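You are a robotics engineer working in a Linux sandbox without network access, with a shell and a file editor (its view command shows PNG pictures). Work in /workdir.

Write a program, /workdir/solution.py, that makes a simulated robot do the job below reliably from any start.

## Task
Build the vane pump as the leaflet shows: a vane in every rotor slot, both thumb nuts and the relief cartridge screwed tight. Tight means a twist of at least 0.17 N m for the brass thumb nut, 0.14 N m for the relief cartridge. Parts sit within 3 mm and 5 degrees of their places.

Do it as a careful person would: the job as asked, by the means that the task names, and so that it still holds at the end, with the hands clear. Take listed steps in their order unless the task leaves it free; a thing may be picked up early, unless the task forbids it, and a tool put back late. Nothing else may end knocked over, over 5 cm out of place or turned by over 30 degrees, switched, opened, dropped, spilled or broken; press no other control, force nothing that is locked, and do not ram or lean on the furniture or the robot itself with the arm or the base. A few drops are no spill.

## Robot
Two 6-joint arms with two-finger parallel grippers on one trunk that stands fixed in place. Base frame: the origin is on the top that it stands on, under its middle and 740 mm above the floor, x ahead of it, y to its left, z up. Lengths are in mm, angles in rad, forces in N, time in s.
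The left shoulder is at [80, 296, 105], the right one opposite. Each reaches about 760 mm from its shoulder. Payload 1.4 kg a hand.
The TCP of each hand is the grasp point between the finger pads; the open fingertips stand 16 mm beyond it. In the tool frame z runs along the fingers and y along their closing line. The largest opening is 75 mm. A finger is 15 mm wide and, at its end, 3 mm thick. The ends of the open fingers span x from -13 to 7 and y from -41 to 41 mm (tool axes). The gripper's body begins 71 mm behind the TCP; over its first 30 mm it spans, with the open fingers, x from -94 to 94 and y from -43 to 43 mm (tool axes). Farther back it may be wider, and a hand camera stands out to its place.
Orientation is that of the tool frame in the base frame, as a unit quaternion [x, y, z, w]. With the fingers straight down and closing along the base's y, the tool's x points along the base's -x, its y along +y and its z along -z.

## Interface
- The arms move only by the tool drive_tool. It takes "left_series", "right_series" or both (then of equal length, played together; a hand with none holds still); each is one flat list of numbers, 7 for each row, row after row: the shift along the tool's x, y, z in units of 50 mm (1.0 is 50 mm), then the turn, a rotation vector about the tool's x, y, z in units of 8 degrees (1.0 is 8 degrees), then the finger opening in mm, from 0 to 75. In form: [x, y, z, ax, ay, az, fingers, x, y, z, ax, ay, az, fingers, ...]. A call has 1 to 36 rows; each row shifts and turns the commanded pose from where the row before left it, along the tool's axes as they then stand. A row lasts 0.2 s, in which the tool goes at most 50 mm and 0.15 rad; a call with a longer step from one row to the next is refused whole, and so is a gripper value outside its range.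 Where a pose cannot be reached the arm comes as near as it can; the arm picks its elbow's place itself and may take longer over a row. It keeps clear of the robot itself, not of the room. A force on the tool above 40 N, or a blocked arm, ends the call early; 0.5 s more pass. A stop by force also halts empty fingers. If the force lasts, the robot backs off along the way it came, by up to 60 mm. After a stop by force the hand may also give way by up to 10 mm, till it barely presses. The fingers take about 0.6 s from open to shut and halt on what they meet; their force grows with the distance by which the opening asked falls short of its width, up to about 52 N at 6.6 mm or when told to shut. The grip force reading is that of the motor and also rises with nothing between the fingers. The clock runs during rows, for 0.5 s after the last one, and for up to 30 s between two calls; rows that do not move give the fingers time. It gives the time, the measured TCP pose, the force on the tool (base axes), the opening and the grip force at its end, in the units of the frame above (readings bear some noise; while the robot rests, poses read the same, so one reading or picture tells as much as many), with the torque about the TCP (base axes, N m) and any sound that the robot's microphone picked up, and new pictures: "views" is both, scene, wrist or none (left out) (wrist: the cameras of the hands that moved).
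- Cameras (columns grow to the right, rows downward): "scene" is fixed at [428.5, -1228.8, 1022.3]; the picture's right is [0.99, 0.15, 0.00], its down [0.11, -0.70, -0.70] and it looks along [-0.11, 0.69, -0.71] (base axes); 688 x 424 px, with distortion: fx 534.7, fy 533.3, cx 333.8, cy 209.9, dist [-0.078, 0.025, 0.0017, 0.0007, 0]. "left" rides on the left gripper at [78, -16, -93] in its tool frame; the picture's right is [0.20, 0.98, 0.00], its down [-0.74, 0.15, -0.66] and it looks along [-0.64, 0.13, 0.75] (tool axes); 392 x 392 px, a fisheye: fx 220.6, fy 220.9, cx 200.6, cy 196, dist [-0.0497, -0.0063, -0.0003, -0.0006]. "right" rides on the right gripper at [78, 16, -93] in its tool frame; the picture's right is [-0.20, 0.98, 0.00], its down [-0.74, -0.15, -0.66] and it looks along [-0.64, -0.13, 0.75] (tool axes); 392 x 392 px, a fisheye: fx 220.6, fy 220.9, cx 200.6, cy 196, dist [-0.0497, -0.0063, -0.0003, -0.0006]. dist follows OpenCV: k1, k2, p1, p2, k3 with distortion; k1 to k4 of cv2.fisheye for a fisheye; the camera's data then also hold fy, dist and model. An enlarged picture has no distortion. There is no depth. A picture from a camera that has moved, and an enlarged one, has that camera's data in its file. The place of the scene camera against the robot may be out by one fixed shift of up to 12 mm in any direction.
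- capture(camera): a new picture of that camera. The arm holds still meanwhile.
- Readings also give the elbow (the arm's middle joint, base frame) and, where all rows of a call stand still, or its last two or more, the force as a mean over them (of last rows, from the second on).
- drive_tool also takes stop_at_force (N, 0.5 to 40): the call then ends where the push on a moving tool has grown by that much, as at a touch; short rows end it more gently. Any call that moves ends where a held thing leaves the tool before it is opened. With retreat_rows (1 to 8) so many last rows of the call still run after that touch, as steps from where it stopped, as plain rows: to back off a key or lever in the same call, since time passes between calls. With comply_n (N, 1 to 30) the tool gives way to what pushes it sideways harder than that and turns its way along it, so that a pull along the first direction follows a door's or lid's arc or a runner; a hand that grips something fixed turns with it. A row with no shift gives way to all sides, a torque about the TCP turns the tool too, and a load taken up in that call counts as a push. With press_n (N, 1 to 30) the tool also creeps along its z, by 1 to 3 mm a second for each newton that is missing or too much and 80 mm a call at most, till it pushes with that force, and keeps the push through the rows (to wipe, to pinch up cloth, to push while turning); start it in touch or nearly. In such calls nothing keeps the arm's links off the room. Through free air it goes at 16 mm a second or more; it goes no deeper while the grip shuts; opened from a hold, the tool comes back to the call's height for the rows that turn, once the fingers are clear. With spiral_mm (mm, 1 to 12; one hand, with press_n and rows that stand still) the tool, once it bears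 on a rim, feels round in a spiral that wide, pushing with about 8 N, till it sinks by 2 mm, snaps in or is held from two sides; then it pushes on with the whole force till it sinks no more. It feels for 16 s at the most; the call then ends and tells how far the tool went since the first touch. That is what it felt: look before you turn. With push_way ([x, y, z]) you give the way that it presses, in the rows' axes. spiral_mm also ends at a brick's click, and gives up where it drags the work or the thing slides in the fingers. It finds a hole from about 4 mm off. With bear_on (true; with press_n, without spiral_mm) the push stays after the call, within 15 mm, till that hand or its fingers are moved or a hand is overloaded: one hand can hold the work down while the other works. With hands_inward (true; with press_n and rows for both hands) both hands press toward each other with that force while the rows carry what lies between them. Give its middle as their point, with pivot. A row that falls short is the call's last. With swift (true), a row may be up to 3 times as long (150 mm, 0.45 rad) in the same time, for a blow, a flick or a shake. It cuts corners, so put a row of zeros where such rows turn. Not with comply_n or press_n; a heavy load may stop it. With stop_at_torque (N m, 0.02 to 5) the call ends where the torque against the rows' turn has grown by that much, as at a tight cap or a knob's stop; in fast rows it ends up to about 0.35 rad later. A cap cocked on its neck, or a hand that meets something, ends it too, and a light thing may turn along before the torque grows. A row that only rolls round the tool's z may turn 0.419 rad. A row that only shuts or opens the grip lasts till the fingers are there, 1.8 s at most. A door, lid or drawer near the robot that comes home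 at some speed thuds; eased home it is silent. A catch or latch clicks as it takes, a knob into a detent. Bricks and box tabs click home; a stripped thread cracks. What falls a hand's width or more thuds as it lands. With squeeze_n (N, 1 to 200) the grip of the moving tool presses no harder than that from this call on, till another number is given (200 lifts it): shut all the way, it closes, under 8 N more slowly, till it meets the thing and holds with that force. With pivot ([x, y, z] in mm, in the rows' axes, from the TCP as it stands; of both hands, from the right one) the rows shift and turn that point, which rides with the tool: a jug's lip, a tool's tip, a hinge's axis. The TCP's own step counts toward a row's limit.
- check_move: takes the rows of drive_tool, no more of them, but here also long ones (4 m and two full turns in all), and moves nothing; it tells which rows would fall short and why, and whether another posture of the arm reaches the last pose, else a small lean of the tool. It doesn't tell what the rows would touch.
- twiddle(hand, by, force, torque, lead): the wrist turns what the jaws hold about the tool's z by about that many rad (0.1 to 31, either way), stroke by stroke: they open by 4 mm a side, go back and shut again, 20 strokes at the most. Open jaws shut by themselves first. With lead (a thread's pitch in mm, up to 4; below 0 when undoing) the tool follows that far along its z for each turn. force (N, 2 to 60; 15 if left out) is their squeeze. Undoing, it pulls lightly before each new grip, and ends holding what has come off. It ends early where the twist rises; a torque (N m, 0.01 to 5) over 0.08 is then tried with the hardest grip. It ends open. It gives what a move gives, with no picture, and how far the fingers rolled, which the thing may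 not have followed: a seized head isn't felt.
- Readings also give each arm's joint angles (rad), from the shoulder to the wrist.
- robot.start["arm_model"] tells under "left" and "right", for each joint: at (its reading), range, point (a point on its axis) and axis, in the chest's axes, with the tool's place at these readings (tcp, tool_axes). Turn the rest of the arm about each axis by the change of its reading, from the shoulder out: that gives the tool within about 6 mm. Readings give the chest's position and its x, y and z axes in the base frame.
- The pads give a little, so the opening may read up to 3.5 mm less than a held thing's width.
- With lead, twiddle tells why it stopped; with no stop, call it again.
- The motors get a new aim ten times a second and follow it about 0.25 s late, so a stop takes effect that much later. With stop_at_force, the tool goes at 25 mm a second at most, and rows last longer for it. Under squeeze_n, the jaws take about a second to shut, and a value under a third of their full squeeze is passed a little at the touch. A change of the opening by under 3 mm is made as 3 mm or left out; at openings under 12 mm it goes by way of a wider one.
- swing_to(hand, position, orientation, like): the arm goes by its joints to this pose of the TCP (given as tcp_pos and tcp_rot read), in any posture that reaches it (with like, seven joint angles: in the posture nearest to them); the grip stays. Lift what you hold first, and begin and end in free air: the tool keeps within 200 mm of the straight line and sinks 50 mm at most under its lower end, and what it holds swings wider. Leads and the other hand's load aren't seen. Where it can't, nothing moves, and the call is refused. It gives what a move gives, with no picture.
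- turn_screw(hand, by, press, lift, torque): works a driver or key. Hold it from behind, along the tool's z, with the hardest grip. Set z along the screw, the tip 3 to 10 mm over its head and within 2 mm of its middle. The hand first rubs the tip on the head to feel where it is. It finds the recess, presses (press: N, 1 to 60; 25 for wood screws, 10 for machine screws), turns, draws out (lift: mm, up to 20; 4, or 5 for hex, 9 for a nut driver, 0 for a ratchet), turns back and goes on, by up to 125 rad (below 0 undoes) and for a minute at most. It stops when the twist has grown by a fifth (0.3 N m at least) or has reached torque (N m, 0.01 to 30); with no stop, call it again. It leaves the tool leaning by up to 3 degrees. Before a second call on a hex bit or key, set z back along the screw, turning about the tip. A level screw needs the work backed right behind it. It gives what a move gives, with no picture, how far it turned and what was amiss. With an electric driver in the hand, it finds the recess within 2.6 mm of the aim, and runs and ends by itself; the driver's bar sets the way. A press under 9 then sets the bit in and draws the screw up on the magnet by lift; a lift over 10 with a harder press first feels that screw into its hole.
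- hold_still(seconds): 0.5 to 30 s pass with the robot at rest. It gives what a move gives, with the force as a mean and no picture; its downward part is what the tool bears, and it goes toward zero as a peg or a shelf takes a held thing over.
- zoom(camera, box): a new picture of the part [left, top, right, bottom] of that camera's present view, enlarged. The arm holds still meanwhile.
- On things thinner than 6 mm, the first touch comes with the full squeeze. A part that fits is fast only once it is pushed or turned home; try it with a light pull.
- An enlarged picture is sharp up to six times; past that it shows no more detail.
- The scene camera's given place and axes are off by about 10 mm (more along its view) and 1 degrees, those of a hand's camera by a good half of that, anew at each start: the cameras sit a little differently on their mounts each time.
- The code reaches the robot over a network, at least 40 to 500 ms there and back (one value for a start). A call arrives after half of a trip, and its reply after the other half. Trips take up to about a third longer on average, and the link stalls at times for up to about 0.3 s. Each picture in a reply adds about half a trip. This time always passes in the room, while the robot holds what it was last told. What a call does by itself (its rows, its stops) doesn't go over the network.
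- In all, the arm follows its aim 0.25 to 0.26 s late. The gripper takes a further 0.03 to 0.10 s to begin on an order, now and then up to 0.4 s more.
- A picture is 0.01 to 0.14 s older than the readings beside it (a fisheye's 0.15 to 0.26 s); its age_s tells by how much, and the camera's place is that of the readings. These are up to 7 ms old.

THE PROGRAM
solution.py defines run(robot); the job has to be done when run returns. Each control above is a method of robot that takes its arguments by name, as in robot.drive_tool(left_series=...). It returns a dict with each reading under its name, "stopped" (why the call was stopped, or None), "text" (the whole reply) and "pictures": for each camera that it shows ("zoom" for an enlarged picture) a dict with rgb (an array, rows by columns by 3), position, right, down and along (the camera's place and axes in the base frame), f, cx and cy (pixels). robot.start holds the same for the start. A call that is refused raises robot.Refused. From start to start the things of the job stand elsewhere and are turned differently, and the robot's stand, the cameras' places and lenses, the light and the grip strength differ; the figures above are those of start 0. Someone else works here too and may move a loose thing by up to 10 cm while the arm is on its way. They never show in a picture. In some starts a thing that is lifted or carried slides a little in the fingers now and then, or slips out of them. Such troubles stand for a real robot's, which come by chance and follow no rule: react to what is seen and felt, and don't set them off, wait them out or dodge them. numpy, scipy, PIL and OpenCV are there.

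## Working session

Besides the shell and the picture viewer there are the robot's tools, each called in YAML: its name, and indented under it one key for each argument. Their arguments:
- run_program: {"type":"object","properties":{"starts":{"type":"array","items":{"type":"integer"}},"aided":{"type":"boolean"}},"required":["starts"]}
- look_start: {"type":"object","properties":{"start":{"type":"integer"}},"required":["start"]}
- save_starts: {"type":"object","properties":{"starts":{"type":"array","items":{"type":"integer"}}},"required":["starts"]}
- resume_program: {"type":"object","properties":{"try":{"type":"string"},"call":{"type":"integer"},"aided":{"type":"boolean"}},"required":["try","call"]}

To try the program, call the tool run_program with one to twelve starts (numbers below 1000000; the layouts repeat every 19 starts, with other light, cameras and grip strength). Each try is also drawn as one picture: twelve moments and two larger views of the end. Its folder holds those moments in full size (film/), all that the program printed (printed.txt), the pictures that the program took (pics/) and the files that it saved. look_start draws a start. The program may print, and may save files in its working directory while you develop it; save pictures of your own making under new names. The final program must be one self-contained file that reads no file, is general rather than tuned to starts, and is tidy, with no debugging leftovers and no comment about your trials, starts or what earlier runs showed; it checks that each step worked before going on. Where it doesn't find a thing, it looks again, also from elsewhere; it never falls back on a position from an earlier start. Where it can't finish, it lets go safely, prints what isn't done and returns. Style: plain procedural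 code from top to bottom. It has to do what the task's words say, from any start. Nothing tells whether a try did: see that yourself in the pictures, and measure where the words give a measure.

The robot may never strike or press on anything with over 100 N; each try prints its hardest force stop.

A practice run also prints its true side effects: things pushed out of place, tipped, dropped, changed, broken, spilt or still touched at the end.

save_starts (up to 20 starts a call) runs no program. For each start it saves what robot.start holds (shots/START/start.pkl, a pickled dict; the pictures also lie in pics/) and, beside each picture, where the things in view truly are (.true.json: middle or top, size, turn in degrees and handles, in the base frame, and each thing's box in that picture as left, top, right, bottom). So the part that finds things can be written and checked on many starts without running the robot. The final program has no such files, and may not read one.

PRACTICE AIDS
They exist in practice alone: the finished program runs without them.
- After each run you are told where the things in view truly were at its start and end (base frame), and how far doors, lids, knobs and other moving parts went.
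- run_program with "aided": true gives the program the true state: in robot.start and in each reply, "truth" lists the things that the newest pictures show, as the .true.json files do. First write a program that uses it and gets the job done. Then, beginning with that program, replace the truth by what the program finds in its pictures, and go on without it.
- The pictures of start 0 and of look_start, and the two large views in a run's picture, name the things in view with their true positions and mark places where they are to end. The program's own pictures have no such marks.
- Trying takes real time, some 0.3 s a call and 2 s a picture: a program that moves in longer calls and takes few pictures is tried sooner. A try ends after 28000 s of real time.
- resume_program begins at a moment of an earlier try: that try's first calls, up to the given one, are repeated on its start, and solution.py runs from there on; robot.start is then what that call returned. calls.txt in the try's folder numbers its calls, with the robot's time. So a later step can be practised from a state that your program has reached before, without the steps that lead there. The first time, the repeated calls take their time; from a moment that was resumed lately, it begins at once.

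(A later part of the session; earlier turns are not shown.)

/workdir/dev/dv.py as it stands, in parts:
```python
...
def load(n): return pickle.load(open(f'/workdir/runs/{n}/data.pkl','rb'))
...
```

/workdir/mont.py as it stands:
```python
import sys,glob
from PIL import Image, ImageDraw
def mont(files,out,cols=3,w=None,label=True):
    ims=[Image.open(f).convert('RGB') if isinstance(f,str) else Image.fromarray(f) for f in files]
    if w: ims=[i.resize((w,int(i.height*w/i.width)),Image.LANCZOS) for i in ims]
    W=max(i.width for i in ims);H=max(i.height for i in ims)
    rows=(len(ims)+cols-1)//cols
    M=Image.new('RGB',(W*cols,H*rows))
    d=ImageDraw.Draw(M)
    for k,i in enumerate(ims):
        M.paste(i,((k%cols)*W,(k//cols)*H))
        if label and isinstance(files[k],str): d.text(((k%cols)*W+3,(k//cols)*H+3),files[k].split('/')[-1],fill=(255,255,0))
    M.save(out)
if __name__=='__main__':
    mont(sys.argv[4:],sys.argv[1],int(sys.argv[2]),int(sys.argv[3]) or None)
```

```bash
cd /workdir; cat src/b_shapes.py src/c_vision.py; cat dev/run.py dev/wrapper.py dev/build.py
```

```text
# ---------------------------------------------------------------- the things of the job
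# The pump's frame lies on the table under the shaft, with x toward the relief port. A loose part's
# frame is in the middle of its underside as it is fitted, with x along its long side.

STUD_X, PORT_X = 40., 92.1
BODY_TOP, PORT_FOOT, PORT_TOP, SHAFT_TOP, STUD_TOP = 44., 18.8, 33.5, 74.2, 95.6
PLATE_TOP = BODY_TOP + 8
RING_TOP = PLATE_TOP + 24
COVER_TOP = RING_TOP + 12
POCKETS = list(product((-60, -20, 20, 60), (-20, 20)))
IN_SLOT = [rot_z(k * PI / 4) @ shift(15.5) for k in range(8)]
IN_POCKET = [shift(x, y, 4) @ rot_z(PI / 2) for x, y in POCKETS]


def lozenge(grow):
    """The outline that body, plate, ring and cover share, grown by so much."""
    a = np.array([13.5, 41, 66]) * DEG
    r = np.array([10.6, 10.7, 10.9]) + grow
    quarter = np.r_[np.c_[STUD_X + r * np.cos(a), r * np.sin(a)], circle(30 + grow, 32, phase=PI / 32)[5:8]]
    return np.vstack([quarter * signs for signs in product((1, -1), repeat=2)])


def stud_holes(z):
    return joined(*[hole(circle(4.47, 16, x), circle(3.48, 16, x), z, 1) for x in (-STUD_X, STUD_X)])


def pump_shape():
    base = 8.05
    bits = [bevelled(lambda i: rectangle(200.2 - 2 * i, 100.2 - 2 * i, 25), 0, 8, 1.7, 3),
            capped(lambda i: lozenge(4.2 - i), base, BODY_TOP, 1.5),
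            capped(lambda i: circle(6.85 - i), BODY_TOP + 0.05, 51.5, 0.6),
            capped(lambda i: rectangle(9.05 - 2 * i, 9.05 - 2 * i), BODY_TOP, SHAFT_TOP, 1.24),
            capped(lambda i: rectangle(36.2 - 2 * i, 28 - 2 * i, 58), base, 29.8, 3),
            prism(rectangle(34, 36, PORT_X), base, PORT_TOP),
            hole(circle(7.68, 24, PORT_X), circle(6.55, 24, PORT_X), PORT_TOP, 1.15),
            mark(rectangle(70.1, 14.05, 62.15, -38.1), base)]
    for side in (-1, 1):
        bits.append(capped(lambda i: circle(3 - i, 16, side * STUD_X), BODY_TOP + 0.05, STUD_TOP, 1))
        bits += [prism(circle(4.5, 6, 25 + end * 88.3, side * 39.2), base, 10.1) for end in (-1, 1)]
        plug = joined(prism(circle(12.1, 6, phase=PI / 6), 28, 42.25), capped(lambda i: circle(8.95 - i), 42.3, 49.15, 0.9))
        bits.append(placed(pose((0, 0, 24.85), (-side * PI / 2, 0, 0)), plug))
    return joined(*bits)


def plate_shape():
    bits = [bevelled(lambda i: lozenge(-i), 0, 8, 0.45), stud_holes(8),
            hole(circle(8.8, 16, phase=PI / 16), circle(7.8, 16, phase=PI / 16), 8, 1)]
    for k in range(4):
        a = (45 + 90 * k + np.linspace(-24, 24, 5)) * DEG
        arc = np.c_[np.cos(a), np.sin(a)]
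        bits.append(mark(np.r_[15.47 * arc, 19.5 * arc[::-1]], 8))
    return joined(*bits)


def ring_shape():
    bore = circle(1, 36)
    return joined(capped(lambda i: lozenge(-i), 0, 24, 0.5), stud_holes(24),
                  hole(bore * [26.5, 23.1], bore * [25.5, 22.1], 24, 1))


def cover_shape():
    sleeves = [mark(circle(r / np.cos(PI / 12), 12, x, phase=PI / 12), 12.05)
               for r in (5, 6) for x in (-STUD_X, STUD_X)]
    return joined(prism(lozenge(0), 0, 12), *sleeves)


def rotor_shape():
    def land(inset):
        half, r = 2.29 + inset, 21 - inset
        a = np.linspace(-1, 1, 4) * (PI / 8 - np.arcsin(half / r))
        return np.r_[[[half / sin(PI / 8), 0]], r * np.c_[np.cos(a), np.sin(a)]]

    hub = capped(lambda i: circle((9 - i) / cos(PI / 8), 8, phase=PI / 8), 0, 24, 0.82, 1.5)
    shape = joined(hub, *[placed(rot_z((k + 0.5) * PI / 4), capped(land, 0, 24, 0.82, 1.5)) for k in range(8)])
    shape.edges = shape.edges[shape.edges[:, 2] > 0.5]
    return shape


def vane_shape():
    return bevelled(lambda i: np.r_[rectangle(11 - 2 * i, 3), rectangle(10, 4 - 2 * i)], 0, 24, 0.5, 1.5)


def holder_shape():
    pockets = [hole(rectangle(6.4, 13.6, x, y), rectangle(4.8, 12, x, y), 12, 0.8, 1.5) for x, y in POCKETS]
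    return joined(prism(rectangle(160, 70), 0, 12, 4), *pockets)


def block_shape():
    return joined(prism(rectangle(50, 50), 0, 18, 3), mark(circle(7.5), 18))


def nut_shape():
    return joined(knurled(12.5, 11.84, 24, 2.94, 13, 0.34), unmarked(prism(circle(6), 0, 2.9)),
                  hole(circle(3.79, 16), circle(3.35, 16), 13.05, 0.44))


def cartridge_shape():
    return joined(bevelled(lambda i: circle(6 - i), 0, 19, 1.23), band(5.95, 5.52), band(5.95, 6.53),
                  unmarked(prism(circle(10), 16, 24)), knurled(13, 12.27, 20, 23.94, 41.94, 0.5))


def leaflet_shape():
    """The frame is in the middle of the sheet's lower edge, with x to the reader's right."""
    prints = [mark(rectangle(137, 68, 100.5, 46), 0.05, step=10), mark(rectangle(400, 88, 0, 227), 0.05, step=14)]
    sheet = joined(prism(rectangle(420, 302, 0, 151), -2, 0, 10), *prints)
    return joined(placed(rot_x(60.8 * DEG), sheet), prism(rectangle(420, 200, 0, 101), 0, 2, 10))


# Cuts through a finger: z, x of the front, y of the pad, y of the outer face, x of the back.
FINGER = np.array([(16, 5.3, 0, 2.2, -5.7), (14.44, 5.1, 0, 3.12, -7.5), (1.85, 5.05, 0.05, 5.37, -18.8),
                   (-11.47, 5.3, 0.84, 7.6, -30.9), (-40, 5.5, 2.25, 19.36, -53.8), (-64, 5.5, 3, 25, -75)])


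def fingers_shape(opening):
    """Both fingers in the tool frame; only their outlines count as edges."""
    bits = []
    for side, k in product((-1, 1), range(len(FINGER) - 1)):
        bit = solid(*[((np.array([[front, pad], [front, outer], [back, pad + 1], [back, pad]]) + [0, opening / 2])
                       * [1, side], z) for z, front, pad, outer, back in FINGER[k:k + 2]], step=1.5)
        e = bit.edges
        e[:, 12] = 0
        bit.edges = e[((abs(e[:, 5]) > 1e-3) | (e[:, 2] > 15)) & (e[:, 2] > -40)]
        bits.append(bit)
    return joined(*bits)


def kind_of(name, shape, period=2 * PI, **more):
    """A kind of thing. It looks the same after a turn by period; blocks are the corners of its bulk."""
    usual = dict(name=name, shape=shape, period=period, blocks=[corners_of(shape)], rest=0., spins=[np.eye(4)],
                 radius=norm(corners_of(shape)[:, :2], axis=1).max(), upright=None, turned=np.eye(4), makeshift=(),
                 tolerance=(0.6, 1.8, 0.02, 0.014), drop=0., proud=3., tight=0.)
    return Record(**{**usual, **more})


def lying(kind, turned, **more):
    """The same kind of thing on its side; turned takes it there."""
    shape = placed(turned, kind.shape)
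    same = {name: vars(kind)[name] for name in ('weight', 'tolerance', 'entry', 'drop')}
    return kind_of(kind.name, shape, upright=kind, turned=turned, rest=-corners_of(shape)[:, 2].min(), **same, **more)


PUMP = kind_of('pump body', pump_shape())
PUMP.blocks = [corners for _, corners in PUMP.shape.solids if corners[:, 2].max() > 11 or np.ptp(corners[:, 0]) > 50]
LEAFLET = kind_of('leaflet', leaflet_shape())
HOLDER = kind_of('vane holder', holder_shape(), PI)
HOLDER.blocks = [corners_of(joined(HOLDER.shape, prism(rectangle(124, 51), 12, 28)))]
BLOCK = kind_of('cartridge holder', block_shape(), PI / 2)

# A part weighs weight (N). It is gripped with the fingertips at the height tip of its frame, closing
# along its y turned by one of turns, where it is width wide; makeshift are further grips (place along
# x, turn, width) that only serve to bring it nearer. spins are turns that shift its teeth. It begins to
# go on at the height entry over its seat, lined up within tolerance (sideways, in height, in tilt and
# in turn). It is let go at the height drop, and then stands no more than proud over its seat. If it has
# a thread, it is tight at the twist tight (N m).
FLANKS = np.array([0, 11.25, -11.25, 22.5, -22.5, 180, 191.25, 168.75, 202.5, 157.5]) * DEG
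OFF_MIDDLE = [(x, turn, 60) for x in (-14, 14) for turn in np.array([0, 28, -28, 180, 208, 152]) * DEG]
LOBES = [(x, turn, 80 - 1.2 * abs(x)) for x in (-40, -28, 28, 40) for turn in FLANKS]
ASKEW = ([(0, turn * DEG, 31) for turn in (22, -22, 202, 158)]
         + [(-12, turn * DEG, 44) for turn in (75, 90, 105, -75, -90, -105)])
PLATE = kind_of('port plate', plate_shape(), PI, weight=2.4, tip=2., turns=FLANKS, width=60, makeshift=OFF_MIDDLE,
                entry=STUD_TOP - BODY_TOP)
ROTOR = kind_of('rotor', rotor_shape(), PI / 4, weight=1.8, tip=8., turns=(np.arange(8) + 0.5) * PI / 4, width=42,
                entry=SHAFT_TOP - PLATE_TOP)
RING = kind_of('cam ring', ring_shape(), PI, weight=3.7, tip=7., turns=FLANKS, width=60, makeshift=OFF_MIDDLE,
               entry=STUD_TOP - PLATE_TOP)
VANE = kind_of('vane', vane_shape(), PI, weight=0., tip=15., turns=(0, PI), width=4, entry=24., drop=14., proud=5.,
               makeshift=[(0, -PI / 2, 11), (0, PI / 2, 11)], tolerance=(0.55, 1.8, 0.02, 0.03))
COVER = kind_of('cover', cover_shape(), PI, weight=0.6, tip=3., turns=FLANKS, width=60, makeshift=OFF_MIDDLE + LOBES,
                entry=STUD_TOP - RING_TOP)
NUT = kind_of('thumb nut', nut_shape(), PI / 12, weight=0.4, tip=3.5, turns=np.arange(12) * PI / 6, width=25,
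              spins=[rot_z(a * DEG) for a in (0, 5, -5)], entry=STUD_TOP - COVER_TOP, drop=7., proud=10.,
              tight=0.17, tolerance=(0.6, 1.8, 0.02, 0.1))
CARTRIDGE = kind_of('relief cartridge', cartridge_shape(), PI / 10, weight=0.8, tip=28., turns=np.arange(10) * PI / 5,
                    width=26, spins=[rot_z(a * DEG) for a in (0, 6, -6)], entry=PORT_TOP - PORT_FOOT, drop=6.,
                    proud=8.5, tight=0.14, tolerance=(0.7, 1.8, 0.02, 0.1))
LYING_CARTRIDGE = lying(CARTRIDGE, rot_y(PI / 2) @ shift(0, 0, -33), tip=-7., turns=(0, PI), width=26,
                        spins=[rot_x(a * DEG) for a in (0, 6, -6)], makeshift=ASKEW)


# ---------------------------------------------------------------- fitting shapes to pictures
# A view is an enlarged picture (which has no distortion) with the pose of its camera.

def make_view(picture, camera):
    rgb = np.asarray(picture['rgb'])[..., :3]
    return Record(rgb=rgb, T=camera, f=picture['f'], centre=np.array([picture['cx'], picture['cy']]), edges=None)


def slopes(rgb):
    """How steeply the colour changes at each pixel, and in which direction."""
    smooth = cv2.GaussianBlur(np.asarray(rgb, np.float32), (0, 0), 0.7)
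    gx, gy = (cv2.Scharr(smooth, cv2.CV_32F, dx, 1 - dx, scale=1 / 32) for dx in (1, 0))
    xx, xy, yy = (gx * gx).sum(2), (gx * gy).sum(2), (gy * gy).sum(2)
    return np.sqrt(np.hypot(xx - yy, 2 * xy)), 0.5 * np.arctan2(2 * xy, xx - yy)


def project(view, points):
    d = (points - view.T[:3, 3]) @ view.T[:3, :3]
    return view.centre + view.f * d[..., :2] / np.maximum(d[..., 2:], 1e-3)


def in_picture(view, uv, margin=2):
    return ((uv > margin) & (uv < np.array(view.rgb.shape[1::-1]) - 1 - margin)).all(-1)


def sample(image, uv):
    """The image's values at a list or a grid of places."""
    uv = np.asarray(uv, np.float32)
    if uv.ndim == 2:
        grid = np.resize(uv, (len(uv) // 1000 + 1, 1000, 2))
        return sample(image, grid).reshape(-1, *image.shape[2:])[:len(uv)]
    return cv2.remap(image, uv[..., 0], uv[..., 1], cv2.INTER_LINEAR, borderMode=cv2.BORDER_REPLICATE)


def seen_edges(eye, shape, T, screens=()):
    """The rows of the shape's edge table that show to the eye when the shape is at T."""
    back = inv(T)
    e = shape.edges
    to_eye = unit(moved(back, eye) - e[:, :3])
    a, b = (to_eye * e[:, 6:9]).sum(1), (to_eye * e[:, 9:12]).sum(1)
    e = e[(a * b < 0) | ((e[:, 12] > 0) & (a > 0.08) & (b > 0.08))]
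    e = e[~hidden(moved(back, eye), e[:, :3] + 3 * e[:, 13:] * unit(moved(back, eye) - e[:, :3]), shape.solids)]
    return e[~hidden(eye, moved(T, e[:, :3]), [s for screen in screens for s in screen.solids])]


def picture_edges(view):
    """The edge points of the picture, with their normals and how clear each is (0 to 1)."""
    if view.edges is None:
        size, angle = slopes(view.rgb)
        grain = max(2., 3 * np.percentile(size[::3, ::3], 35))
        j, i = np.nonzero((size > grain) & (size > 0.3 * cv2.dilate(size, np.ones((5, 5)))))
        uv, normals = np.c_[i, j].astype(float), np.c_[np.cos(angle[j, i]), np.sin(angle[j, i])]
        left, right = (sample(size, (uv + s * normals)) for s in (-1, 1))
        mid = size[j, i]
        peak = (mid > left) & (mid >= right) & in_picture(view, uv)
        uv += normals * (0.5 * (left - right) / np.minimum(left + right - 2 * mid, -1e-6))[:, None]
        clear = (mid[peak] - 0.8 * grain) / (mid[peak] + 0.8 * grain)
        view.edges = Record(uv=uv[peak], normals=normals[peak], clear=clear, tree=cKDTree(uv[peak]))
    return view.edges


def pair_edges(view, rows, T, reach):
    """Pairs the edge rows of a shape at T with the picture's edge points within reach pixels."""
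    points = moved(T, rows[:, :3])
    uv = project(view, points)
    along = project(view, points + rows[:, 3:6] @ T[:3, :3].T) - uv
    half = norm(along, axis=1)
    across = unit(along[:, ::-1] * [1, -1])
    edges = picture_edges(view)
    lists = edges.tree.query_ball_point(uv, np.hypot(half, reach))
    i = np.repeat(np.arange(len(uv)), [len(near) for near in lists])
    j = np.concatenate([[], *lists]).astype(int)
    d = edges.uv[j] - uv[i]
    agree = (edges.normals[j] * across[i]).sum(1) ** 2
    keep = (abs((d * along[i]).sum(1)) <= half[i] ** 2) & (agree > 0.8)
    i, j, d, agree = i[keep], j[keep], d[keep], agree[keep]
    to_camera = inv(view.T) @ T
    c = moved(to_camera, rows[:, :3])
    pull = np.c_[across, -(across * c[:, :2]).sum(1) / c[:, 2]] * view.f / c[:, 2:] @ to_camera[:3, :3]
    return Record(J=np.c_[pull, np.cross(rows[:, :3], pull)], length=2 * half, row=i, point=j,
                  offset=(d * across[i]).sum(1), clear=edges.clear[j] * np.minimum(1, 8 * (agree - 0.8)))


def pair_weights(pairs, moves, width):
    """How much each pair counts once the rows have moved across themselves by so many pixels."""
    near = np.exp(-0.5 * ((pairs.offset - moves[pairs.row]) / width) ** 2)
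    weights = pairs.clear * near / (np.bincount(pairs.point, near)[pairs.point] + 0.15)
    claimed = np.bincount(pairs.row, weights, len(moves))
    return weights / np.maximum(claimed / (pairs.length + 0.5), 1)[pairs.row]


def fit(sights, T, spread, widths=(5, 3, 2, 1.3, 0.9, 0.7), anchor=None):
    """Moves a thing from T till its edges lie on those of the pictures.

    A sight is a view, the thing's shape in it, and the shapes that may hide it there.
    spread is how far (mm and rad, in the shape's axes) it may plausibly be from the anchor, or
    from T. The result holds the pose and its covariance, the length in pixels of the edges that
    should show, and the share of them that was found.
    """
    anchor = T if anchor is None else anchor
    prior = np.diag(1 / np.asarray(spread, float) ** 2)
    result = Record(T=T, score=0., length=0., cov=inv(prior))
    for width in widths:
        paired = []
        for view, shape, screens in sights:
            rows = seen_edges(view.T[:3, 3], shape, T, screens)
            rows = rows[in_picture(view, project(view, moved(T, rows[:, :3])))]
            if len(rows):
                paired.append(pair_edges(view, rows, T, 3 * width + 1))
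        if not paired:
            return result
        length = sum(pairs.length.sum() for pairs in paired)
        noise = width ** 2 * max(5., length / 150)
        away, step = twist(inv(anchor) @ T), np.zeros(6)
        for _ in range(6):
            info, push = prior, -prior @ away
            for pairs in paired:
                weights = pair_weights(pairs, pairs.J @ step, width) / noise
                info = info + (pairs.J.T * np.bincount(pairs.row, weights, len(pairs.J))) @ pairs.J
                push = push + pairs.J.T @ np.bincount(pairs.row, weights * pairs.offset, len(pairs.J))
            step = np.linalg.solve(info, push)
        T = T @ pose(step[:3], step[3:])
        found = sum(pair_weights(pairs, pairs.J @ step, 0.6).sum() for pairs in paired)
        result = Record(T=T, score=found / length, length=length, cov=inv(info))
    return result


def top_view(view, centre, half, z, grain):
    """The picture as seen from above on the level z, and which of its pixels are real."""
    ticks = np.arange(-int(half / grain), int(half / grain) + 1) * grain
    x, y = np.meshgrid(centre[0] + ticks, centre[1] + ticks)
    uv = project(view, np.dstack([x, y, np.full_like(x, z)]))
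    shrink = grain * view.f / norm(view.T[:3, 3] - [*centre[:2], z])
    rgb = cv2.GaussianBlur(view.rgb, (0, 0), 0.35 * shrink) if shrink > 1.5 else view.rgb
    return sample(rgb, uv.clip(-9, 2000)), in_picture(view, uv)


def direction_maps(rgb, real):
    """For each of 12 directions, how clearly an edge of that direction runs near each pixel."""
    size, angle = slopes(rgb)
    ridge = size > 0.75 * cv2.dilate(size, np.ones((3, 3)))
    clear = np.maximum(size - 1.5, 0) * ridge * real
    clear = clear / (clear + 6)
    maps = []
    for k in range(12):
        m = (clear * np.cos(angle - k * PI / 12) ** 12).astype(np.float32)
        m = cv2.GaussianBlur(cv2.dilate(m, np.ones((2, 2)), anchor=(k % 2, k % 2)), (0, 0), 0.9)
        maps.append(m - 0.5 * cv2.blur(m, (15, 15)))
    return maps


def search(view, shape, T, radius, turns, grain, screens=(), keep=3):
    """The best poses for the shape within radius of T, level with it and turned by one of turns."""
    eye = view.T[:3, 3]
    corners = moved(T, corners_of(shape))
    z = corners[:, 2].mean()
    layouts = []
    for turn in turns:
        U = pose(T[:3, 3], (0, 0, turn)) @ shift(*-T[:3, 3]) @ T
        rows = seen_edges(eye, shape, U, screens)
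        rows = rows[::len(rows) // 250 + 1]
        ends = [moved(U, rows[:, :3] + s * rows[:, 3:6]) - eye for s in (0, 0.1)]
        a, b = (eye[:2] + e[:, :2] * (z - eye[2]) / np.minimum(e[:, 2:], -1) for e in ends)
        directions = np.round(np.arctan2((a - b)[:, 0], (b - a)[:, 1]) / (PI / 12)).astype(int) % 12
        layouts.append((U, np.round((a - T[:2, 3]) / grain).astype(int).clip(-300, 300), directions))
    r = int(radius / grain) + 1
    n = r + max(abs(cells).max(initial=0) for _, cells, _ in layouts) + 1
    maps = direction_maps(*top_view(view, T[:2, 3], (n + 0.5) * grain, z, grain))
    scores = np.zeros((len(layouts), 2 * r + 1, 2 * r + 1), np.float32)
    for score, (_, cells, directions) in zip(scores, layouts):
        for (i, j), k in zip(cells + n - r, directions):
            score += maps[k][j:j + 2 * r + 1, i:i + 2 * r + 1]
        score /= max(len(cells), 1)
    best = []
    for _ in range(keep):
        k, j, i = np.unravel_index(scores.argmax(), scores.shape)
        best.append((scores[k, j, i], shift((i - r) * grain, (j - r) * grain) @ layouts[k][0]))
        scores[max(k - 2, 0):k + 3, max(j - 4, 0):j + 5, max(i - 4, 0):i + 5] = -1
    return best
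# shared by development programs
import sys,os,glob,pickle,time,json,traceback
for _f in sorted(glob.glob('/workdir/src/*.py')): exec(compile(open(_f).read(),_f,'exec'),globals())
import types;_m=types.ModuleType('recmod');_m.Record=Record;Record.__module__='recmod';sys.modules['recmod']=_m
np.set_printoptions(precision=2,suppress=True,linewidth=220)
START=int(os.getcwd().split('start')[-1].split('_')[0]) if 'start' in os.getcwd() else -1
_log=open('log.txt','w') if START>=0 else sys.stdout
def log(*a): print('%6.1f'%getattr(world,'reply',{}).get('clock',0),*a,file=_log,flush=True)
KEEP=[];REC=[];NV=[0]
def pack(view): return dict(rgb=cv2.imencode('.png',view.rgb)[1],T=view.T,f=view.f,centre=view.centre)
def keep(tag,view,arm,**kw):
    NV[0]+=1
    with open('keep.pkl','ab') as f:
        pickle.dump(dict(tag=tag,n=NV[0],view=pack(view),h=arm.name,hand=hand_pose(arm),read=arm.read,play=arm.play,mount=arm.mount,width=arm.width,belief=world.belief,
          things=[(t.kind.name,t.T,t.doubt) for t in world.things],truth=world.reply.get('truth'),clock=world.reply['clock'],**kw),f)
def dump(**kw): pickle.dump(dict(rec=REC,**kw),open('data.pkl','wb'))
def truthT(t): return pose([t['centre'][0],t['centre'][1],t['foot_top_z'][0]],(0,0,t['yaw']*DEG))
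def dt(A,B): return twist(inv(A)@B)*[1,1,1,57.3,57.3,57.3]
def note(tag,*a):
    if tag=='first':
        sights,pumps,leaflets=a
        log('pumps',[('%.2f'%p.score,int(p.length),p.T[:3,3].round(),round(yaw_of(p.T)/DEG)) for p in pumps])
        log('leafs',[('%.2f'%p.score,int(p.length),p.T[:3,3].round(),round(yaw_of(p.T)/DEG)) for p in leaflets])
        for (v,_),arm in zip(sights,world.arms+world.arms): keep('first',v,arm)
    elif len(a)==4 and hasattr(a[1],'rgb'):
        arm,view,found,T=a
        keep(tag,view,arm,T=found.T,T0=T,score=found.score)
        log('#%d'%NV[0],tag,arm.name[0],'f%d'%view.f,'score %.2f'%found.score,'len %d'%found.length,dt(T,found.T))
    elif tag=='red': log('red',*a) if 1.08<a[1]<1.25 or 4<a[0]<16 and a[1]<1.25 else None
    else: log(tag,*a)
_send=send
def send(arm,aims,grip=None,**o):
    r0,a0=arm.read,arm.aim
    r=_send(arm,aims,grip,**o)
    REC.append(dict(h=arm.name,a0=a0,aims=np.array(aims),r0=r0,r1=arm.read,heading=arm.heading,clock=r['clock'],o=o,F=r[arm.name+'_contact_force'],held=arm.held is not None))
    if r['stopped']: log('STOPPED',r['stopped'])
    return r
def start_things(n):
    out={}
    for f in glob.glob(f'/workdir/shots/{n%19}/pics/*.true.json'):
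        for t in json.load(open(f))['things']: out[(t['name'],tuple(t.get('centre',t.get('top',[]))))]=t
    return list(out.values())
def guarded(body):
    def run(robot):
        try: body(robot)
        except Exception: log(traceback.format_exc());print(traceback.format_exc()[-700:])
        log('cpu',time.process_time());dump()
    return run
class Counting:
    def __init__(s,robot,n=0): s.r=robot;s.n=n;s.start=robot.start;s.Refused=robot.Refused
    def __getattr__(s,k):
        f=getattr(s.r,k)
        def g(**kw):
            s.n+=1
            return f(**kw)
        return g
ALLK={k:v for k,v in globals().items() if isinstance(v,Record) and hasattr(v,'blocks')}
class Pk(pickle.Pickler):
    def persistent_id(s,o):
        if isinstance(o,Counting): return 'robot'
        if isinstance(o,Record):
            for k,v in ALLK.items():
                if o is v: return k
def checkpoint(name,**kw):
    with open(f'ck_{name}.pkl','wb') as f: Pk(f).dump((vars(world),world.robot.n,kw))
    log('CHECKPOINT',name,'call',world.robot.n)
def restore(robot,path):
    class Un(pickle.Unpickler):
        def persistent_load(s,k): return robot if k=='robot' else ALLK[k]
    w,robot.n,kw=Un(open('/workdir/runs/'+path,'rb')).load()
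    vars(world).update(w);log('restored',robot.start['clock'],world.reply['clock'])
    return Record(**kw)
def guarded(body):
    def run(robot):
        try: body(Counting(robot))
        except Exception: log(traceback.format_exc());print(traceback.format_exc()[-500:])
        log('cpu',time.process_time());dump()
    return run
def truth_of(name): return [(t['centre'],t['yaw'],t['tilt']) for t in world.reply.get('truth',{}).get('things',[]) if name in t['name']] if isinstance(world.reply.get('truth'),dict) else [(t['centre'],t['yaw'],t['tilt']) for t in world.reply.get('truth') or [] if name in t['name']]

_attempt=attempt;_run=run;NSTEP=[0]
def attempt(step,*a):
    checkpoint('s%d'%NSTEP[0]);log('STEP',NSTEP[0],step.__name__,[getattr(x,'name',x) for x in a]);NSTEP[0]+=1
    return _attempt(step,*a)
_note=note
def note(tag,*a):
    _note(tag,*a)
    if tag=='TROUBLE': log('   ',' < '.join('%s:%d'%(f.name,f.lineno) for f in traceback.extract_tb(a[0].__traceback__)[::-1]))
def go_on(robot,path,last=99):
    restore(robot,path);k=NSTEP[0]=int(path.split('_s')[-1][:-4])
    for name,*st in STEPS[k:last+1]:
        if not attempt(*st): print('Not done',name);break
    attempt(withdraw)
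class Abort(Exception): pass
NT=[0];LIMIT=dict(troubles=8,clock=3400)
_note2=note
def note(tag,*a):
    _note2(tag,*a)
    NT[0]+=tag=='TROUBLE'
    if NT[0]>=LIMIT['troubles'] or world.reply['clock']>LIMIT['clock']: raise Abort('dev abort')
exec(open('/workdir/dev/run.py').read())
run=guarded(_run)
"""Builds the self-contained program from src/."""
import glob,re,ast,sys
src=''.join(open(f).read() for f in sorted(glob.glob('/workdir/src/*.py')))
src=re.sub(r'\n\ndef note\(\*_\):\n    pass\n','',src)
tree=ast.parse(src);drop=set()
for n in ast.walk(tree):
    if isinstance(n,ast.Expr) and isinstance(n.value,ast.Call) and getattr(n.value.func,'id','')=='note':
        drop|=set(range(n.lineno,n.end_lineno+1))
out=''.join(l for i,l in enumerate(src.splitlines(True),1) if i not in drop)
out=re.sub(r'\n{4,}','\n\n\n',out)
ast.parse(out)
assert 'note(' not in out
open(sys.argv[1] if len(sys.argv)>1 else '/workdir/dev/final.py','w').write(out)
print(len(out.splitlines()),'lines; longest',max(map(len,out.splitlines())))
```

```bash
cd /workdir; cat dev/t67.py; echo ------; cat dev/t66.py | head -70; echo -----; cat dev/t21.py; echo ----; cat dev/t54.py; cat dev/ed.py
```

```text
exec(open('/workdir/dev/t66.py').read().split("if __name__")[0])
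import io,contextlib
X={}
for run in sorted(D,key=lambda r:int(r.split('start')[1])%19):
    with contextlib.redirect_stdout(io.StringIO()) as o: x=fitrun(run,'exact')
    X[run]=x
    arm=Record(base=np.array([60,-300,105.]),slots=slice(3,12));b=np.r_[np.zeros(3),x[3:12]]
    q0=np.array([0,0.42,1.28,1.43,0,0])
    d=lambda e:(tool_pose(arm,q0+e)-tool_pose(arm,q0))[:3,3]
    print(int(run.split('start')[1])%19,run,o.getvalue().split('rms near')[1].split('far')[0],x[3:9]*1000,'c',x[12:],'+dp',x[12:]+d(x[3:9]),x[12:]+d(joint_errors(arm,q0,b)),flush=True)
pickle.dump(X,open('/workdir/dev/fits.pkl','wb'))
------
exec(open('/workdir/dev/dv.py').read())
from scipy.optimize import least_squares
np.set_printoptions(precision=1,suppress=True,linewidth=220)
D=pickle.load(open('/workdir/dev/pairs.pkl','rb'))
def jac(arm,q):
    F=link_poses(arm,q);ax=np.array([G[:3,k] for G,k in zip(F,AXES)]);lev=F[6][:3,3]-[G[:3,3] for G in F[:6]]
    return np.r_[np.cross(ax,lev).T,ax.T]
def model(arm,p,x,var,lam=0,w=300):
    b=np.r_[np.zeros(3),x[3:12],x[3:12]]
    q=p.read-p.play+joint_errors(arm,p.read,b)
    if var=='none': return tool_pose(arm,q)
    if var=='exact': return shift(*x[12:15])@tool_pose(arm,q)
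    J=jac(arm,p.read)*np.r_[1,1,1,w,w,w][:,None]
    return tool_pose(arm,q+J.T@np.linalg.solve(J@J.T+lam**2*np.eye(6),np.r_[x[12:15],0,0,0]))
def fitrun(run,var,lam=0,show=False,h=None):
    b,P=D[run];h=h or max(('left','right'),key=lambda h:sum(p.h==h for p in P));s=1 if h=='left' else -1
    arm=Record(base=np.array([60,300*s,105.]),slots=slice(3,12))
    Q=[]
    for p in P:
        if p.h==h and p.dist<330 and not any(o.tag==p.tag and distance(o.read,p.read)<25 for o in Q): Q.append(p)
    def res(p,x):
        T=model(arm,p,x,var,lam)@p.inhand;U=p.true if p.true is not None else shift(x[0],x[1])@rot_z(x[2])
        d=np.r_[T[:3,3]-U[:3,3],twist(inv(U)@T)[3:]*200]
        if p.tag=='thumb nut': d[3:]=0
        if p.tag=='rotor': d[3:]*=.3
        return d
    def f(x): return np.r_[np.concatenate([res(p,x) for p in Q]),x[3:9]/.1,(x[9:12]-[.0008,.002,.005])/[.0015,.003,.005]*.5,x[12:15]/50]
    x=np.r_[b[:3],b[3:12] if s>0 else b[12:21],0,0,0];x[3]=0
    r=least_squares(f,x,loss='soft_l1',x_scale=np.r_[1,1,.003,[.003]*6,[.001]*3,1,1,1],max_nfev=25)
    R=np.array([res(p,r.x) for p in Q]);far=np.array([p.read[2]<1.0 for p in Q])
    print(run,h[0],var,lam,'cost %.0f'%r.cost,'n',len(Q),'rms near',np.sqrt((R[~far]**2).mean(0)),'far',np.sqrt((R[far]**2).mean(0)) if far.any() else '',r.x[3:9]*1000,r.x[9:12]*1e4,r.x[12:])
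    if show:
        for p,d in sorted(zip(Q,R),key=lambda a:a[0].read[2])[:show]: print('    ',p.tag,int(p.dist),p.read.round(2).tolist(),d)
    return r.x
if __name__=='__main__':
    for run in sys.argv[1:]:
        for var,lam in (('exact',0),('lin',0),('lin',30),('lin',60)): fitrun(run,var,lam,show=0)
-----
exec(open('/workdir/dev/dv.py').read())
exec(open('/workdir/dev/truth.py').read())
PL=pickle.load(open('/workdir/dev/pl.pkl','rb'))
PL[7]=(pose((322,-180,0),(0,0,-45*DEG)),pose((523,-108,0),(0,0,-36*DEG)))
PL[16]=PL[11]
def tl(G): return round(180-tilt_of(G)/DEG)
KN={k.name:k for k,*_ in SOUGHT}
def setup(n):
    st=pickle.load(open(f'/workdir/shots/{n}/start.pkl','rb'))
    world.robot=Record(check_move=lambda **k:{'text':'every row is in reach'});world.things=[];world.belief=np.zeros(21);world.arms=[new_arm('left',1,st),new_arm('right',-1,st)];take_reading(st)
    for a in world.arms: a.read=a.aim=tucked(a.side*.5);a.play*=0
    P=levelled(PL[n][0]);world.pump=new_thing(PUMP,P,0);world.leaflet=new_thing(LEAFLET,levelled(PL[n][1]),10)
    world.main,world.helper=sorted(world.arms,key=lambda a:norm(a.base-P[:3,3]))
    for name,x,y,yaw in true_list(n):
        if name=='vane': continue
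        k=KN[name];T=pose((x,y,k.rest),(0,0,yaw*DEG))
        if k is LYING_CARTRIDGE: T=T@rot_z(PI)@shift(12)
        t=new_thing(k,T,1)
        if k is HOLDER:
            for S in IN_POCKET:
                v=new_thing(VANE,T@S,0);v.holder,v.seat=t,S
def go(thing,holder,seats,out):
    arm=world.main
    seats=[S@inv(thing.kind.turned) for S in seats]
    onward=onward_grasps(thing,holder,seats)
    c=next(takes(arm,thing,thing.T,onward),None);nm=thing.kind.name.split()[-1][:4]
    if c is None:
        for ms in (False,True):
            r=min(filter(None,[plan_relay(m,thing,onward,ms) for m in world.arms]),key=lambda p:p.price,default=None)
            if r: break
        if r is None: out.append(nm+':NONE%s'%thing.T[:2,3]);thing.fitted=True;return
        c=next(takes(arm,thing,r.put.seat,onward))
        out.append('%s:%s%s%d>%d'%(nm,r.mover.name[0].upper(),'*w%d*'%r.put.width if ms else '',tl(r.put.G),tl(c.G)))
    else: out.append('%s:%d'%(nm if thing.kind is not VANE else 'v',tl(c.G)))
    S=inv(holder.T)@c.seat@thing.kind.turned
    thing.kind=thing.kind.upright or thing.kind
    thing.T=holder.T@S;thing.fitted=True;thing.doubt=0;thing.holder=holder;thing.seat=S
    if thing.kind.tight:
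        try: out[-1]+='(%.1f)'%np.ptp(stroke_yaws(arm,thing))
        except Trouble: out[-1]+='(NOROOM)'
if __name__=='__main__':
  for n in ([int(a) for a in sys.argv[1:]] or sorted(PL)):
    setup(n);t0=time.time();out=[];pump=world.pump
    for k,h in ((PLATE,BODY_TOP),(ROTOR,PLATE_TOP),(RING,PLATE_TOP)):
        go(loose(k)[0],pump,[shift(0,0,h)@rot_z(a) for a in np.arange(0,6,k.period)],out)
    rotor=things_of(ROTOR)[0]
    while loose(VANE):
        vanes=loose(VANE);slots=[[S,S@rot_z(PI)] for S in IN_SLOT if not any(v.holder is rotor and norm((v.seat-S)[:2,3])<5 for v in fitted(VANE))]
        onward=[onward_grasps(vanes[0],rotor,s) for s in slots]
        best=[[next(takes(world.main,v,v.T,g),None) for g in onward] for v in vanes]
        prices=np.array([[t.price if t else 99 for t in row] for row in best])
        i,j=min(zip(*linear_sum_assignment(prices)),key=lambda p:prices[p])
        go(vanes[i],rotor,slots[j],out)
    go(loose(COVER)[0],pump,[shift(0,0,RING_TOP)@rot_z(a) for a in (0,PI)],out)
    for x,t in zip((-40,40),loose(NUT)): go(t,pump,[shift(x,0,COVER_TOP)@rot_z(a*PI/6) for a in range(12)],out)
    go(loose(CARTRIDGE)[0],pump,[shift(PORT_X,0,PORT_FOOT)@rot_z(a*PI/8) for a in range(16)],out)
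    print(n,' '.join(out),'%.0fs'%(time.time()-t0),flush=True)
----
exec(open('/workdir/dev/t21.py').read().split("if __name__")[0])
setup(16);arm=world.main;thing=loose(COVER)[0];world.things.remove(loose(RING)[0])
room = room_for(arm, 0, [thing], 0)
for lean, roll in product(np.arange(0.7, 1.1, 0.05), (0, 1.2, -1.2, 1.57, -1.57)):
    T = fingertips_on(arm, thing, lean, roll)
    P=[joints_for(arm,U@T) for U in (shift(0,0,45),np.eye(4),shift(0,0,-40),shift(-90))]
    if not np.isnan(P[1][0]): print('%.2f %.2f'%(lean,roll),np.array([slack(arm,q) for q in P]),np.array([gaps(arm,q,room).min() for q in P]),P[1])
def sub(f,a,b,n=1):
    p='/workdir/src/'+f+'.py';s=open(p).read()
    assert s.count(a)>=1,('not found',f,a[:60])
    assert n!=1 or s.count(a)==1,('ambiguous',f,a[:60])
    open(p,'w').write(s.replace(a,b))
def swap(f,name,new):
    """replaces the function name by the text new"""
    import re
    p='/workdir/src/'+f+'.py';s=open(p).read()
    m=re.search(r'^def %s\(.*?(?=^\S|\Z)'%name,s,re.S|re.M) 
    a=m.start();m2=re.compile(r'\n\n\n(?=\S)|\n*\Z').search(s,a)
    open(p,'w').write(s[:a]+new.strip('\n')+s[m2.start():] if new else s[:a]+s[m2.end():])
```

```bash
cd /workdir; cat > dev/t68.py <<'E'
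import pickle,numpy as np
np.set_printoptions(precision=1,suppress=True,linewidth=200)
X=pickle.load(open('dev/fits.pkl','rb'))
A=np.array(list(X.values()))
for k,x in X.items(): print(k,int(k.split('start')[1])%19,x[3:9]*1000,x[9:12]*1e4,x[12:])
print(A[:,3:12].mean(0)*1000,A[:,3:12].std(0)*1000)
E
python dev/t68.py; cat dev/dv.py | head -30; grep -n "arm.base\|\.base" src/*.py
```

```text
029_start57 0 [ -1.4 -11.7 -12.7  19.2   0.3 -21.3] [ 8.2 20.9 85.3] [ 3.1 -1.1 -1.4]
031_start58 1 [ -9.2 -32.5   7.1  15.3  30.4 -46.7] [25.9 30.7 61.7] [ 8.5 -3.2 -0.1]
028_start59 2 [  7.6 -16.6   2.4  10.5 -25.6  13. ] [10.9 22.5 81.5] [5.6 1.5 0.5]
031_start78 2 [  8.  -19.5   3.9  18.9 -27.   12.1] [13.   6.5 80.8] [ 5.7  1.8 -1.7]
029_start60 3 [ -9.9 -13.7  11.7  10.3  40.1  55.7] [  5.7 -12.9  46.9] [ 2.4 -1.5 -1.5]
031_start79 3 [-11.6 -15.1  19.9   4.1  38.7  53.6] [  6.9 -12.9  39.9] [ 2.5 -0.8 -0.3]
029_start61 4 [ -2.  -22.6  15.3  11.7  10.9  20.8] [ 14.2 -11.1  76.3] [ 4.3 -0.7 -1. ]
031_start62 5 [  -4.4  -21.7   11.6 -103.1   22.6   53. ] [11.3 15.8 31.4] [-20.5   0.5   4.1]
031_start44 6 [-0.5 20.4 -0.  18.6  7.7 50.2] [-5.4 15.1 15.8] [5.2 2.9 5.3]
029_start64 7 [ -9.4 -21.1   9.3  44.5  43.6  10.9] [ 11.6 -15.2  69.7] [ 8.9 -3.9 -4.2]
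029_start65 8 [  8.7 -21.9 -25.2 127.6  10.9 -53.2] [12.5 53.9 17.8] [29.5 -6.4 -6.7]
031_start84 8 [  4.7 -27.3   5.1 119.7  10.4 -45.6] [14.8 21.  57.3] [29.9 -4.1 -5.3]
029_start66 9 [  0.2 -15.3  -3.2   2.3 -18.9  55.7] [ 15.3  21.7 105.4] [2.2 5.  1.7]
031_start85 9 [  2.1 -18.8 -10.   11.5 -21.3  55.3] [15.8 21.5 58.3] [ 2.8  4.9 -1.6]
029_start67 10 [  6.3 -20.2  -0.1  41.3 -22.2   4.8] [13.   9.8 36.6] [ 9.8  1.2 -2.7]
031_start86 10 [  5.6 -20.4  -7.8  42.8 -22.4   9.7] [12.6 18.6 13. ] [ 9.6  1.4 -3.1]
028_start68 11 [-7.8 -8.7 41.6 21.1 10.6 74. ] [ -2.6 -90.7 -53.3] [ 2.4  3.6 -7.7]
029_start87 11 [ -7.  -23.   47.7  14.    9.1  77.2] [  7.3 -80.3 -23.8] [ 2.9  3.5 -6. ]
031_start69 12 [  5.9 -20.1   0.3  -5.  -17.8  -1.5] [ 8.3 14.8 48. ] [ 0.3  0.6 -1.3]
029_start70 13 [ -0.2 -19.4   3.2  65.1  10.9  28.6] [ 9.9 10.2 59. ] [15.4 -0.5 -3.7]
029_start72 15 [ 1.8 -6.8 11.1 70.  -6.1 -9. ] [  2.3 -25.2  59.6] [14.  -0.8 -5.6]
031_start91 15 [ 2.7 -7.6 23.3 74.3 -7.4 -7.1] [  1.1 -50.1  53.2] [14.7 -0.4 -6.6]
031_start54 16 [  0.6 -10.1  34.  -73.1   0.3 -66.1] [  6.7 -77.5  74.4] [-20.6  -2.4  -1.5]
031_start73 16 [  1.6 -13.4  35.5 -76.8  -0.5 -65. ] [  7.2 -69.5  71. ] [-20.  -3.  -1.]
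029_start74 17 [ -2.3 -30.6  15.4  19.2  17.   -2.8] [12.7 18.5 36.3] [ 9.7 -2.5 -0.6]
029_start75 18 [  5.  -22.6   9.5  43.3  -9.5  14.2] [10.4 -1.2 20.5] [11.3 -0.1 -3.8]
[ -0.2 -16.9   9.6  21.    3.3  10.4   1.   -0.6   4.7] [ 5.9  9.8 16.5 50.3 20.4 41.3  0.6  3.7  3.4]
# development helpers: loads the source modules into one namespace
import sys,glob,pickle,time
sys.path.insert(0,'/workdir')
for _f in sorted(glob.glob('/workdir/src/*.py')): exec(compile(open(_f).read(),_f,'exec'),globals())
from mont import mont
from scipy.spatial.transform import Rotation as Rot
import types;_m=types.ModuleType('recmod');_m.Record=Record;Record.__module__='recmod';sys.modules['recmod']=_m
np.set_printoptions(precision=2,suppress=True,linewidth=200)
def cam0(c):
    T=np.eye(4);T[:3,:3]=Rot.from_matrix(np.c_[c['right'],c['down'],c['along']]).as_matrix();T[:3,3]=c['position'];return T
def rd(r,h):
    T=np.eye(4);T[:3,:3]=Rot.from_quat(r[h+'_tcp_rot']).as_matrix();T[:3,3]=r[h+'_tcp_pos'];return T
def V(s): return make_view(s['pic'],cam0(s['pic']))
def draw(view,items,screens=(),up=2,crop=None):
    im=cv2.resize(view.rgb,None,fx=up,fy=up,interpolation=cv2.INTER_CUBIC)
    for k,(shape,T) in enumerate(items):
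        rows=seen_edges(view.T[:3,3],shape,T,screens)
        for u in project(view,moved(T,rows[:,:3])):
            u=(u+0.5)*up-0.5
            if 0<=u[0]<im.shape[1]-1 and 0<=u[1]<im.shape[0]-1:
                im[int(u[1]):int(u[1])+2,int(u[0]):int(u[0])+2]=[(255,0,255),(255,255,0),(0,255,255)][k%3]
    return im
def rect(view,T,half,z,grain):
    v=Record(rgb=view.rgb,T=inv(T)@view.T,f=view.f,centre=view.centre)
    return top_view(v,np.zeros(2),half,z,grain)[0]
def load(n): return pickle.load(open(f'/workdir/runs/{n}/data.pkl','rb'))
def truthT(t):
    return pose([t['centre'][0],t['centre'][1],t['foot_top_z'][0]],(0,0,t['yaw']*DEG))

def fitdims(build,P,free,obs,spread=(5,5,8,.1,.1,.1),widths=(3,2,1.5,1.2,1,.8,.7,.7,.6,.6),sig=1.0,verbose=True):
src/d_arm.py:24:    frames = [shift(*arm.base) @ rot_z(q[0])]
src/d_arm.py:39:    w = T[:3, 3] - T[:3, :3] @ HAND - arm.base
src/e_plan.py:71:    solids += [bounds(foot + a.base * [1, 1, 0]) for a in world.arms]
src/e_plan.py:115:    outward = rot_z(np.arctan2(*(T[:3, 3] - arm.base)[1::-1]))
src/f_look.py:157:    bearing = np.arctan2(*(point - arm.base)[1::-1])
src/g_find.py:43:            travel(arm, tucked(np.arctan2(ahead - arm.base[1], 320)))
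src/g_find.py:64:    travel(arm, survey_joints(np.arctan2(*(leaflet.T[:3, 3] - arm.base)[1::-1]), True))
src/g_find.py:101:    real &= np.min([norm(places - a.base, axis=2) for a in world.arms], axis=0) < 850
src/h_hand.py:257:        spot = np.r_[arm.base[:2] + r * np.array([cos(a), -arm.side * sin(a)]), thing.kind.rest]
src/i_job.py:73:    bearing = np.arctan2(*(top - arm.base)[1::-1])
src/i_job.py:80:    pull = shift(*(-90 * unit((thing.T[:3, 3] - arm.base) * [1, 1, 0])))
src/i_job.py:118:    nearest = min(world.arms, key=lambda arm: norm(thing.T[:3, 3] - arm.base))
src/i_job.py:119:    if norm(thing.T[:3, 3] - nearest.base) > 560 and thing.holder is None and drag(nearest, thing):
src/j_screw.py:118:    nut = min(look_for(NUT), key=lambda nut: norm(nut.T[:3, 3] - arm.base))
src/k_run.py:9:    world.main, world.helper = sorted(world.arms, key=lambda arm: norm(arm.base - world.pump.T[:3, 3]))
```

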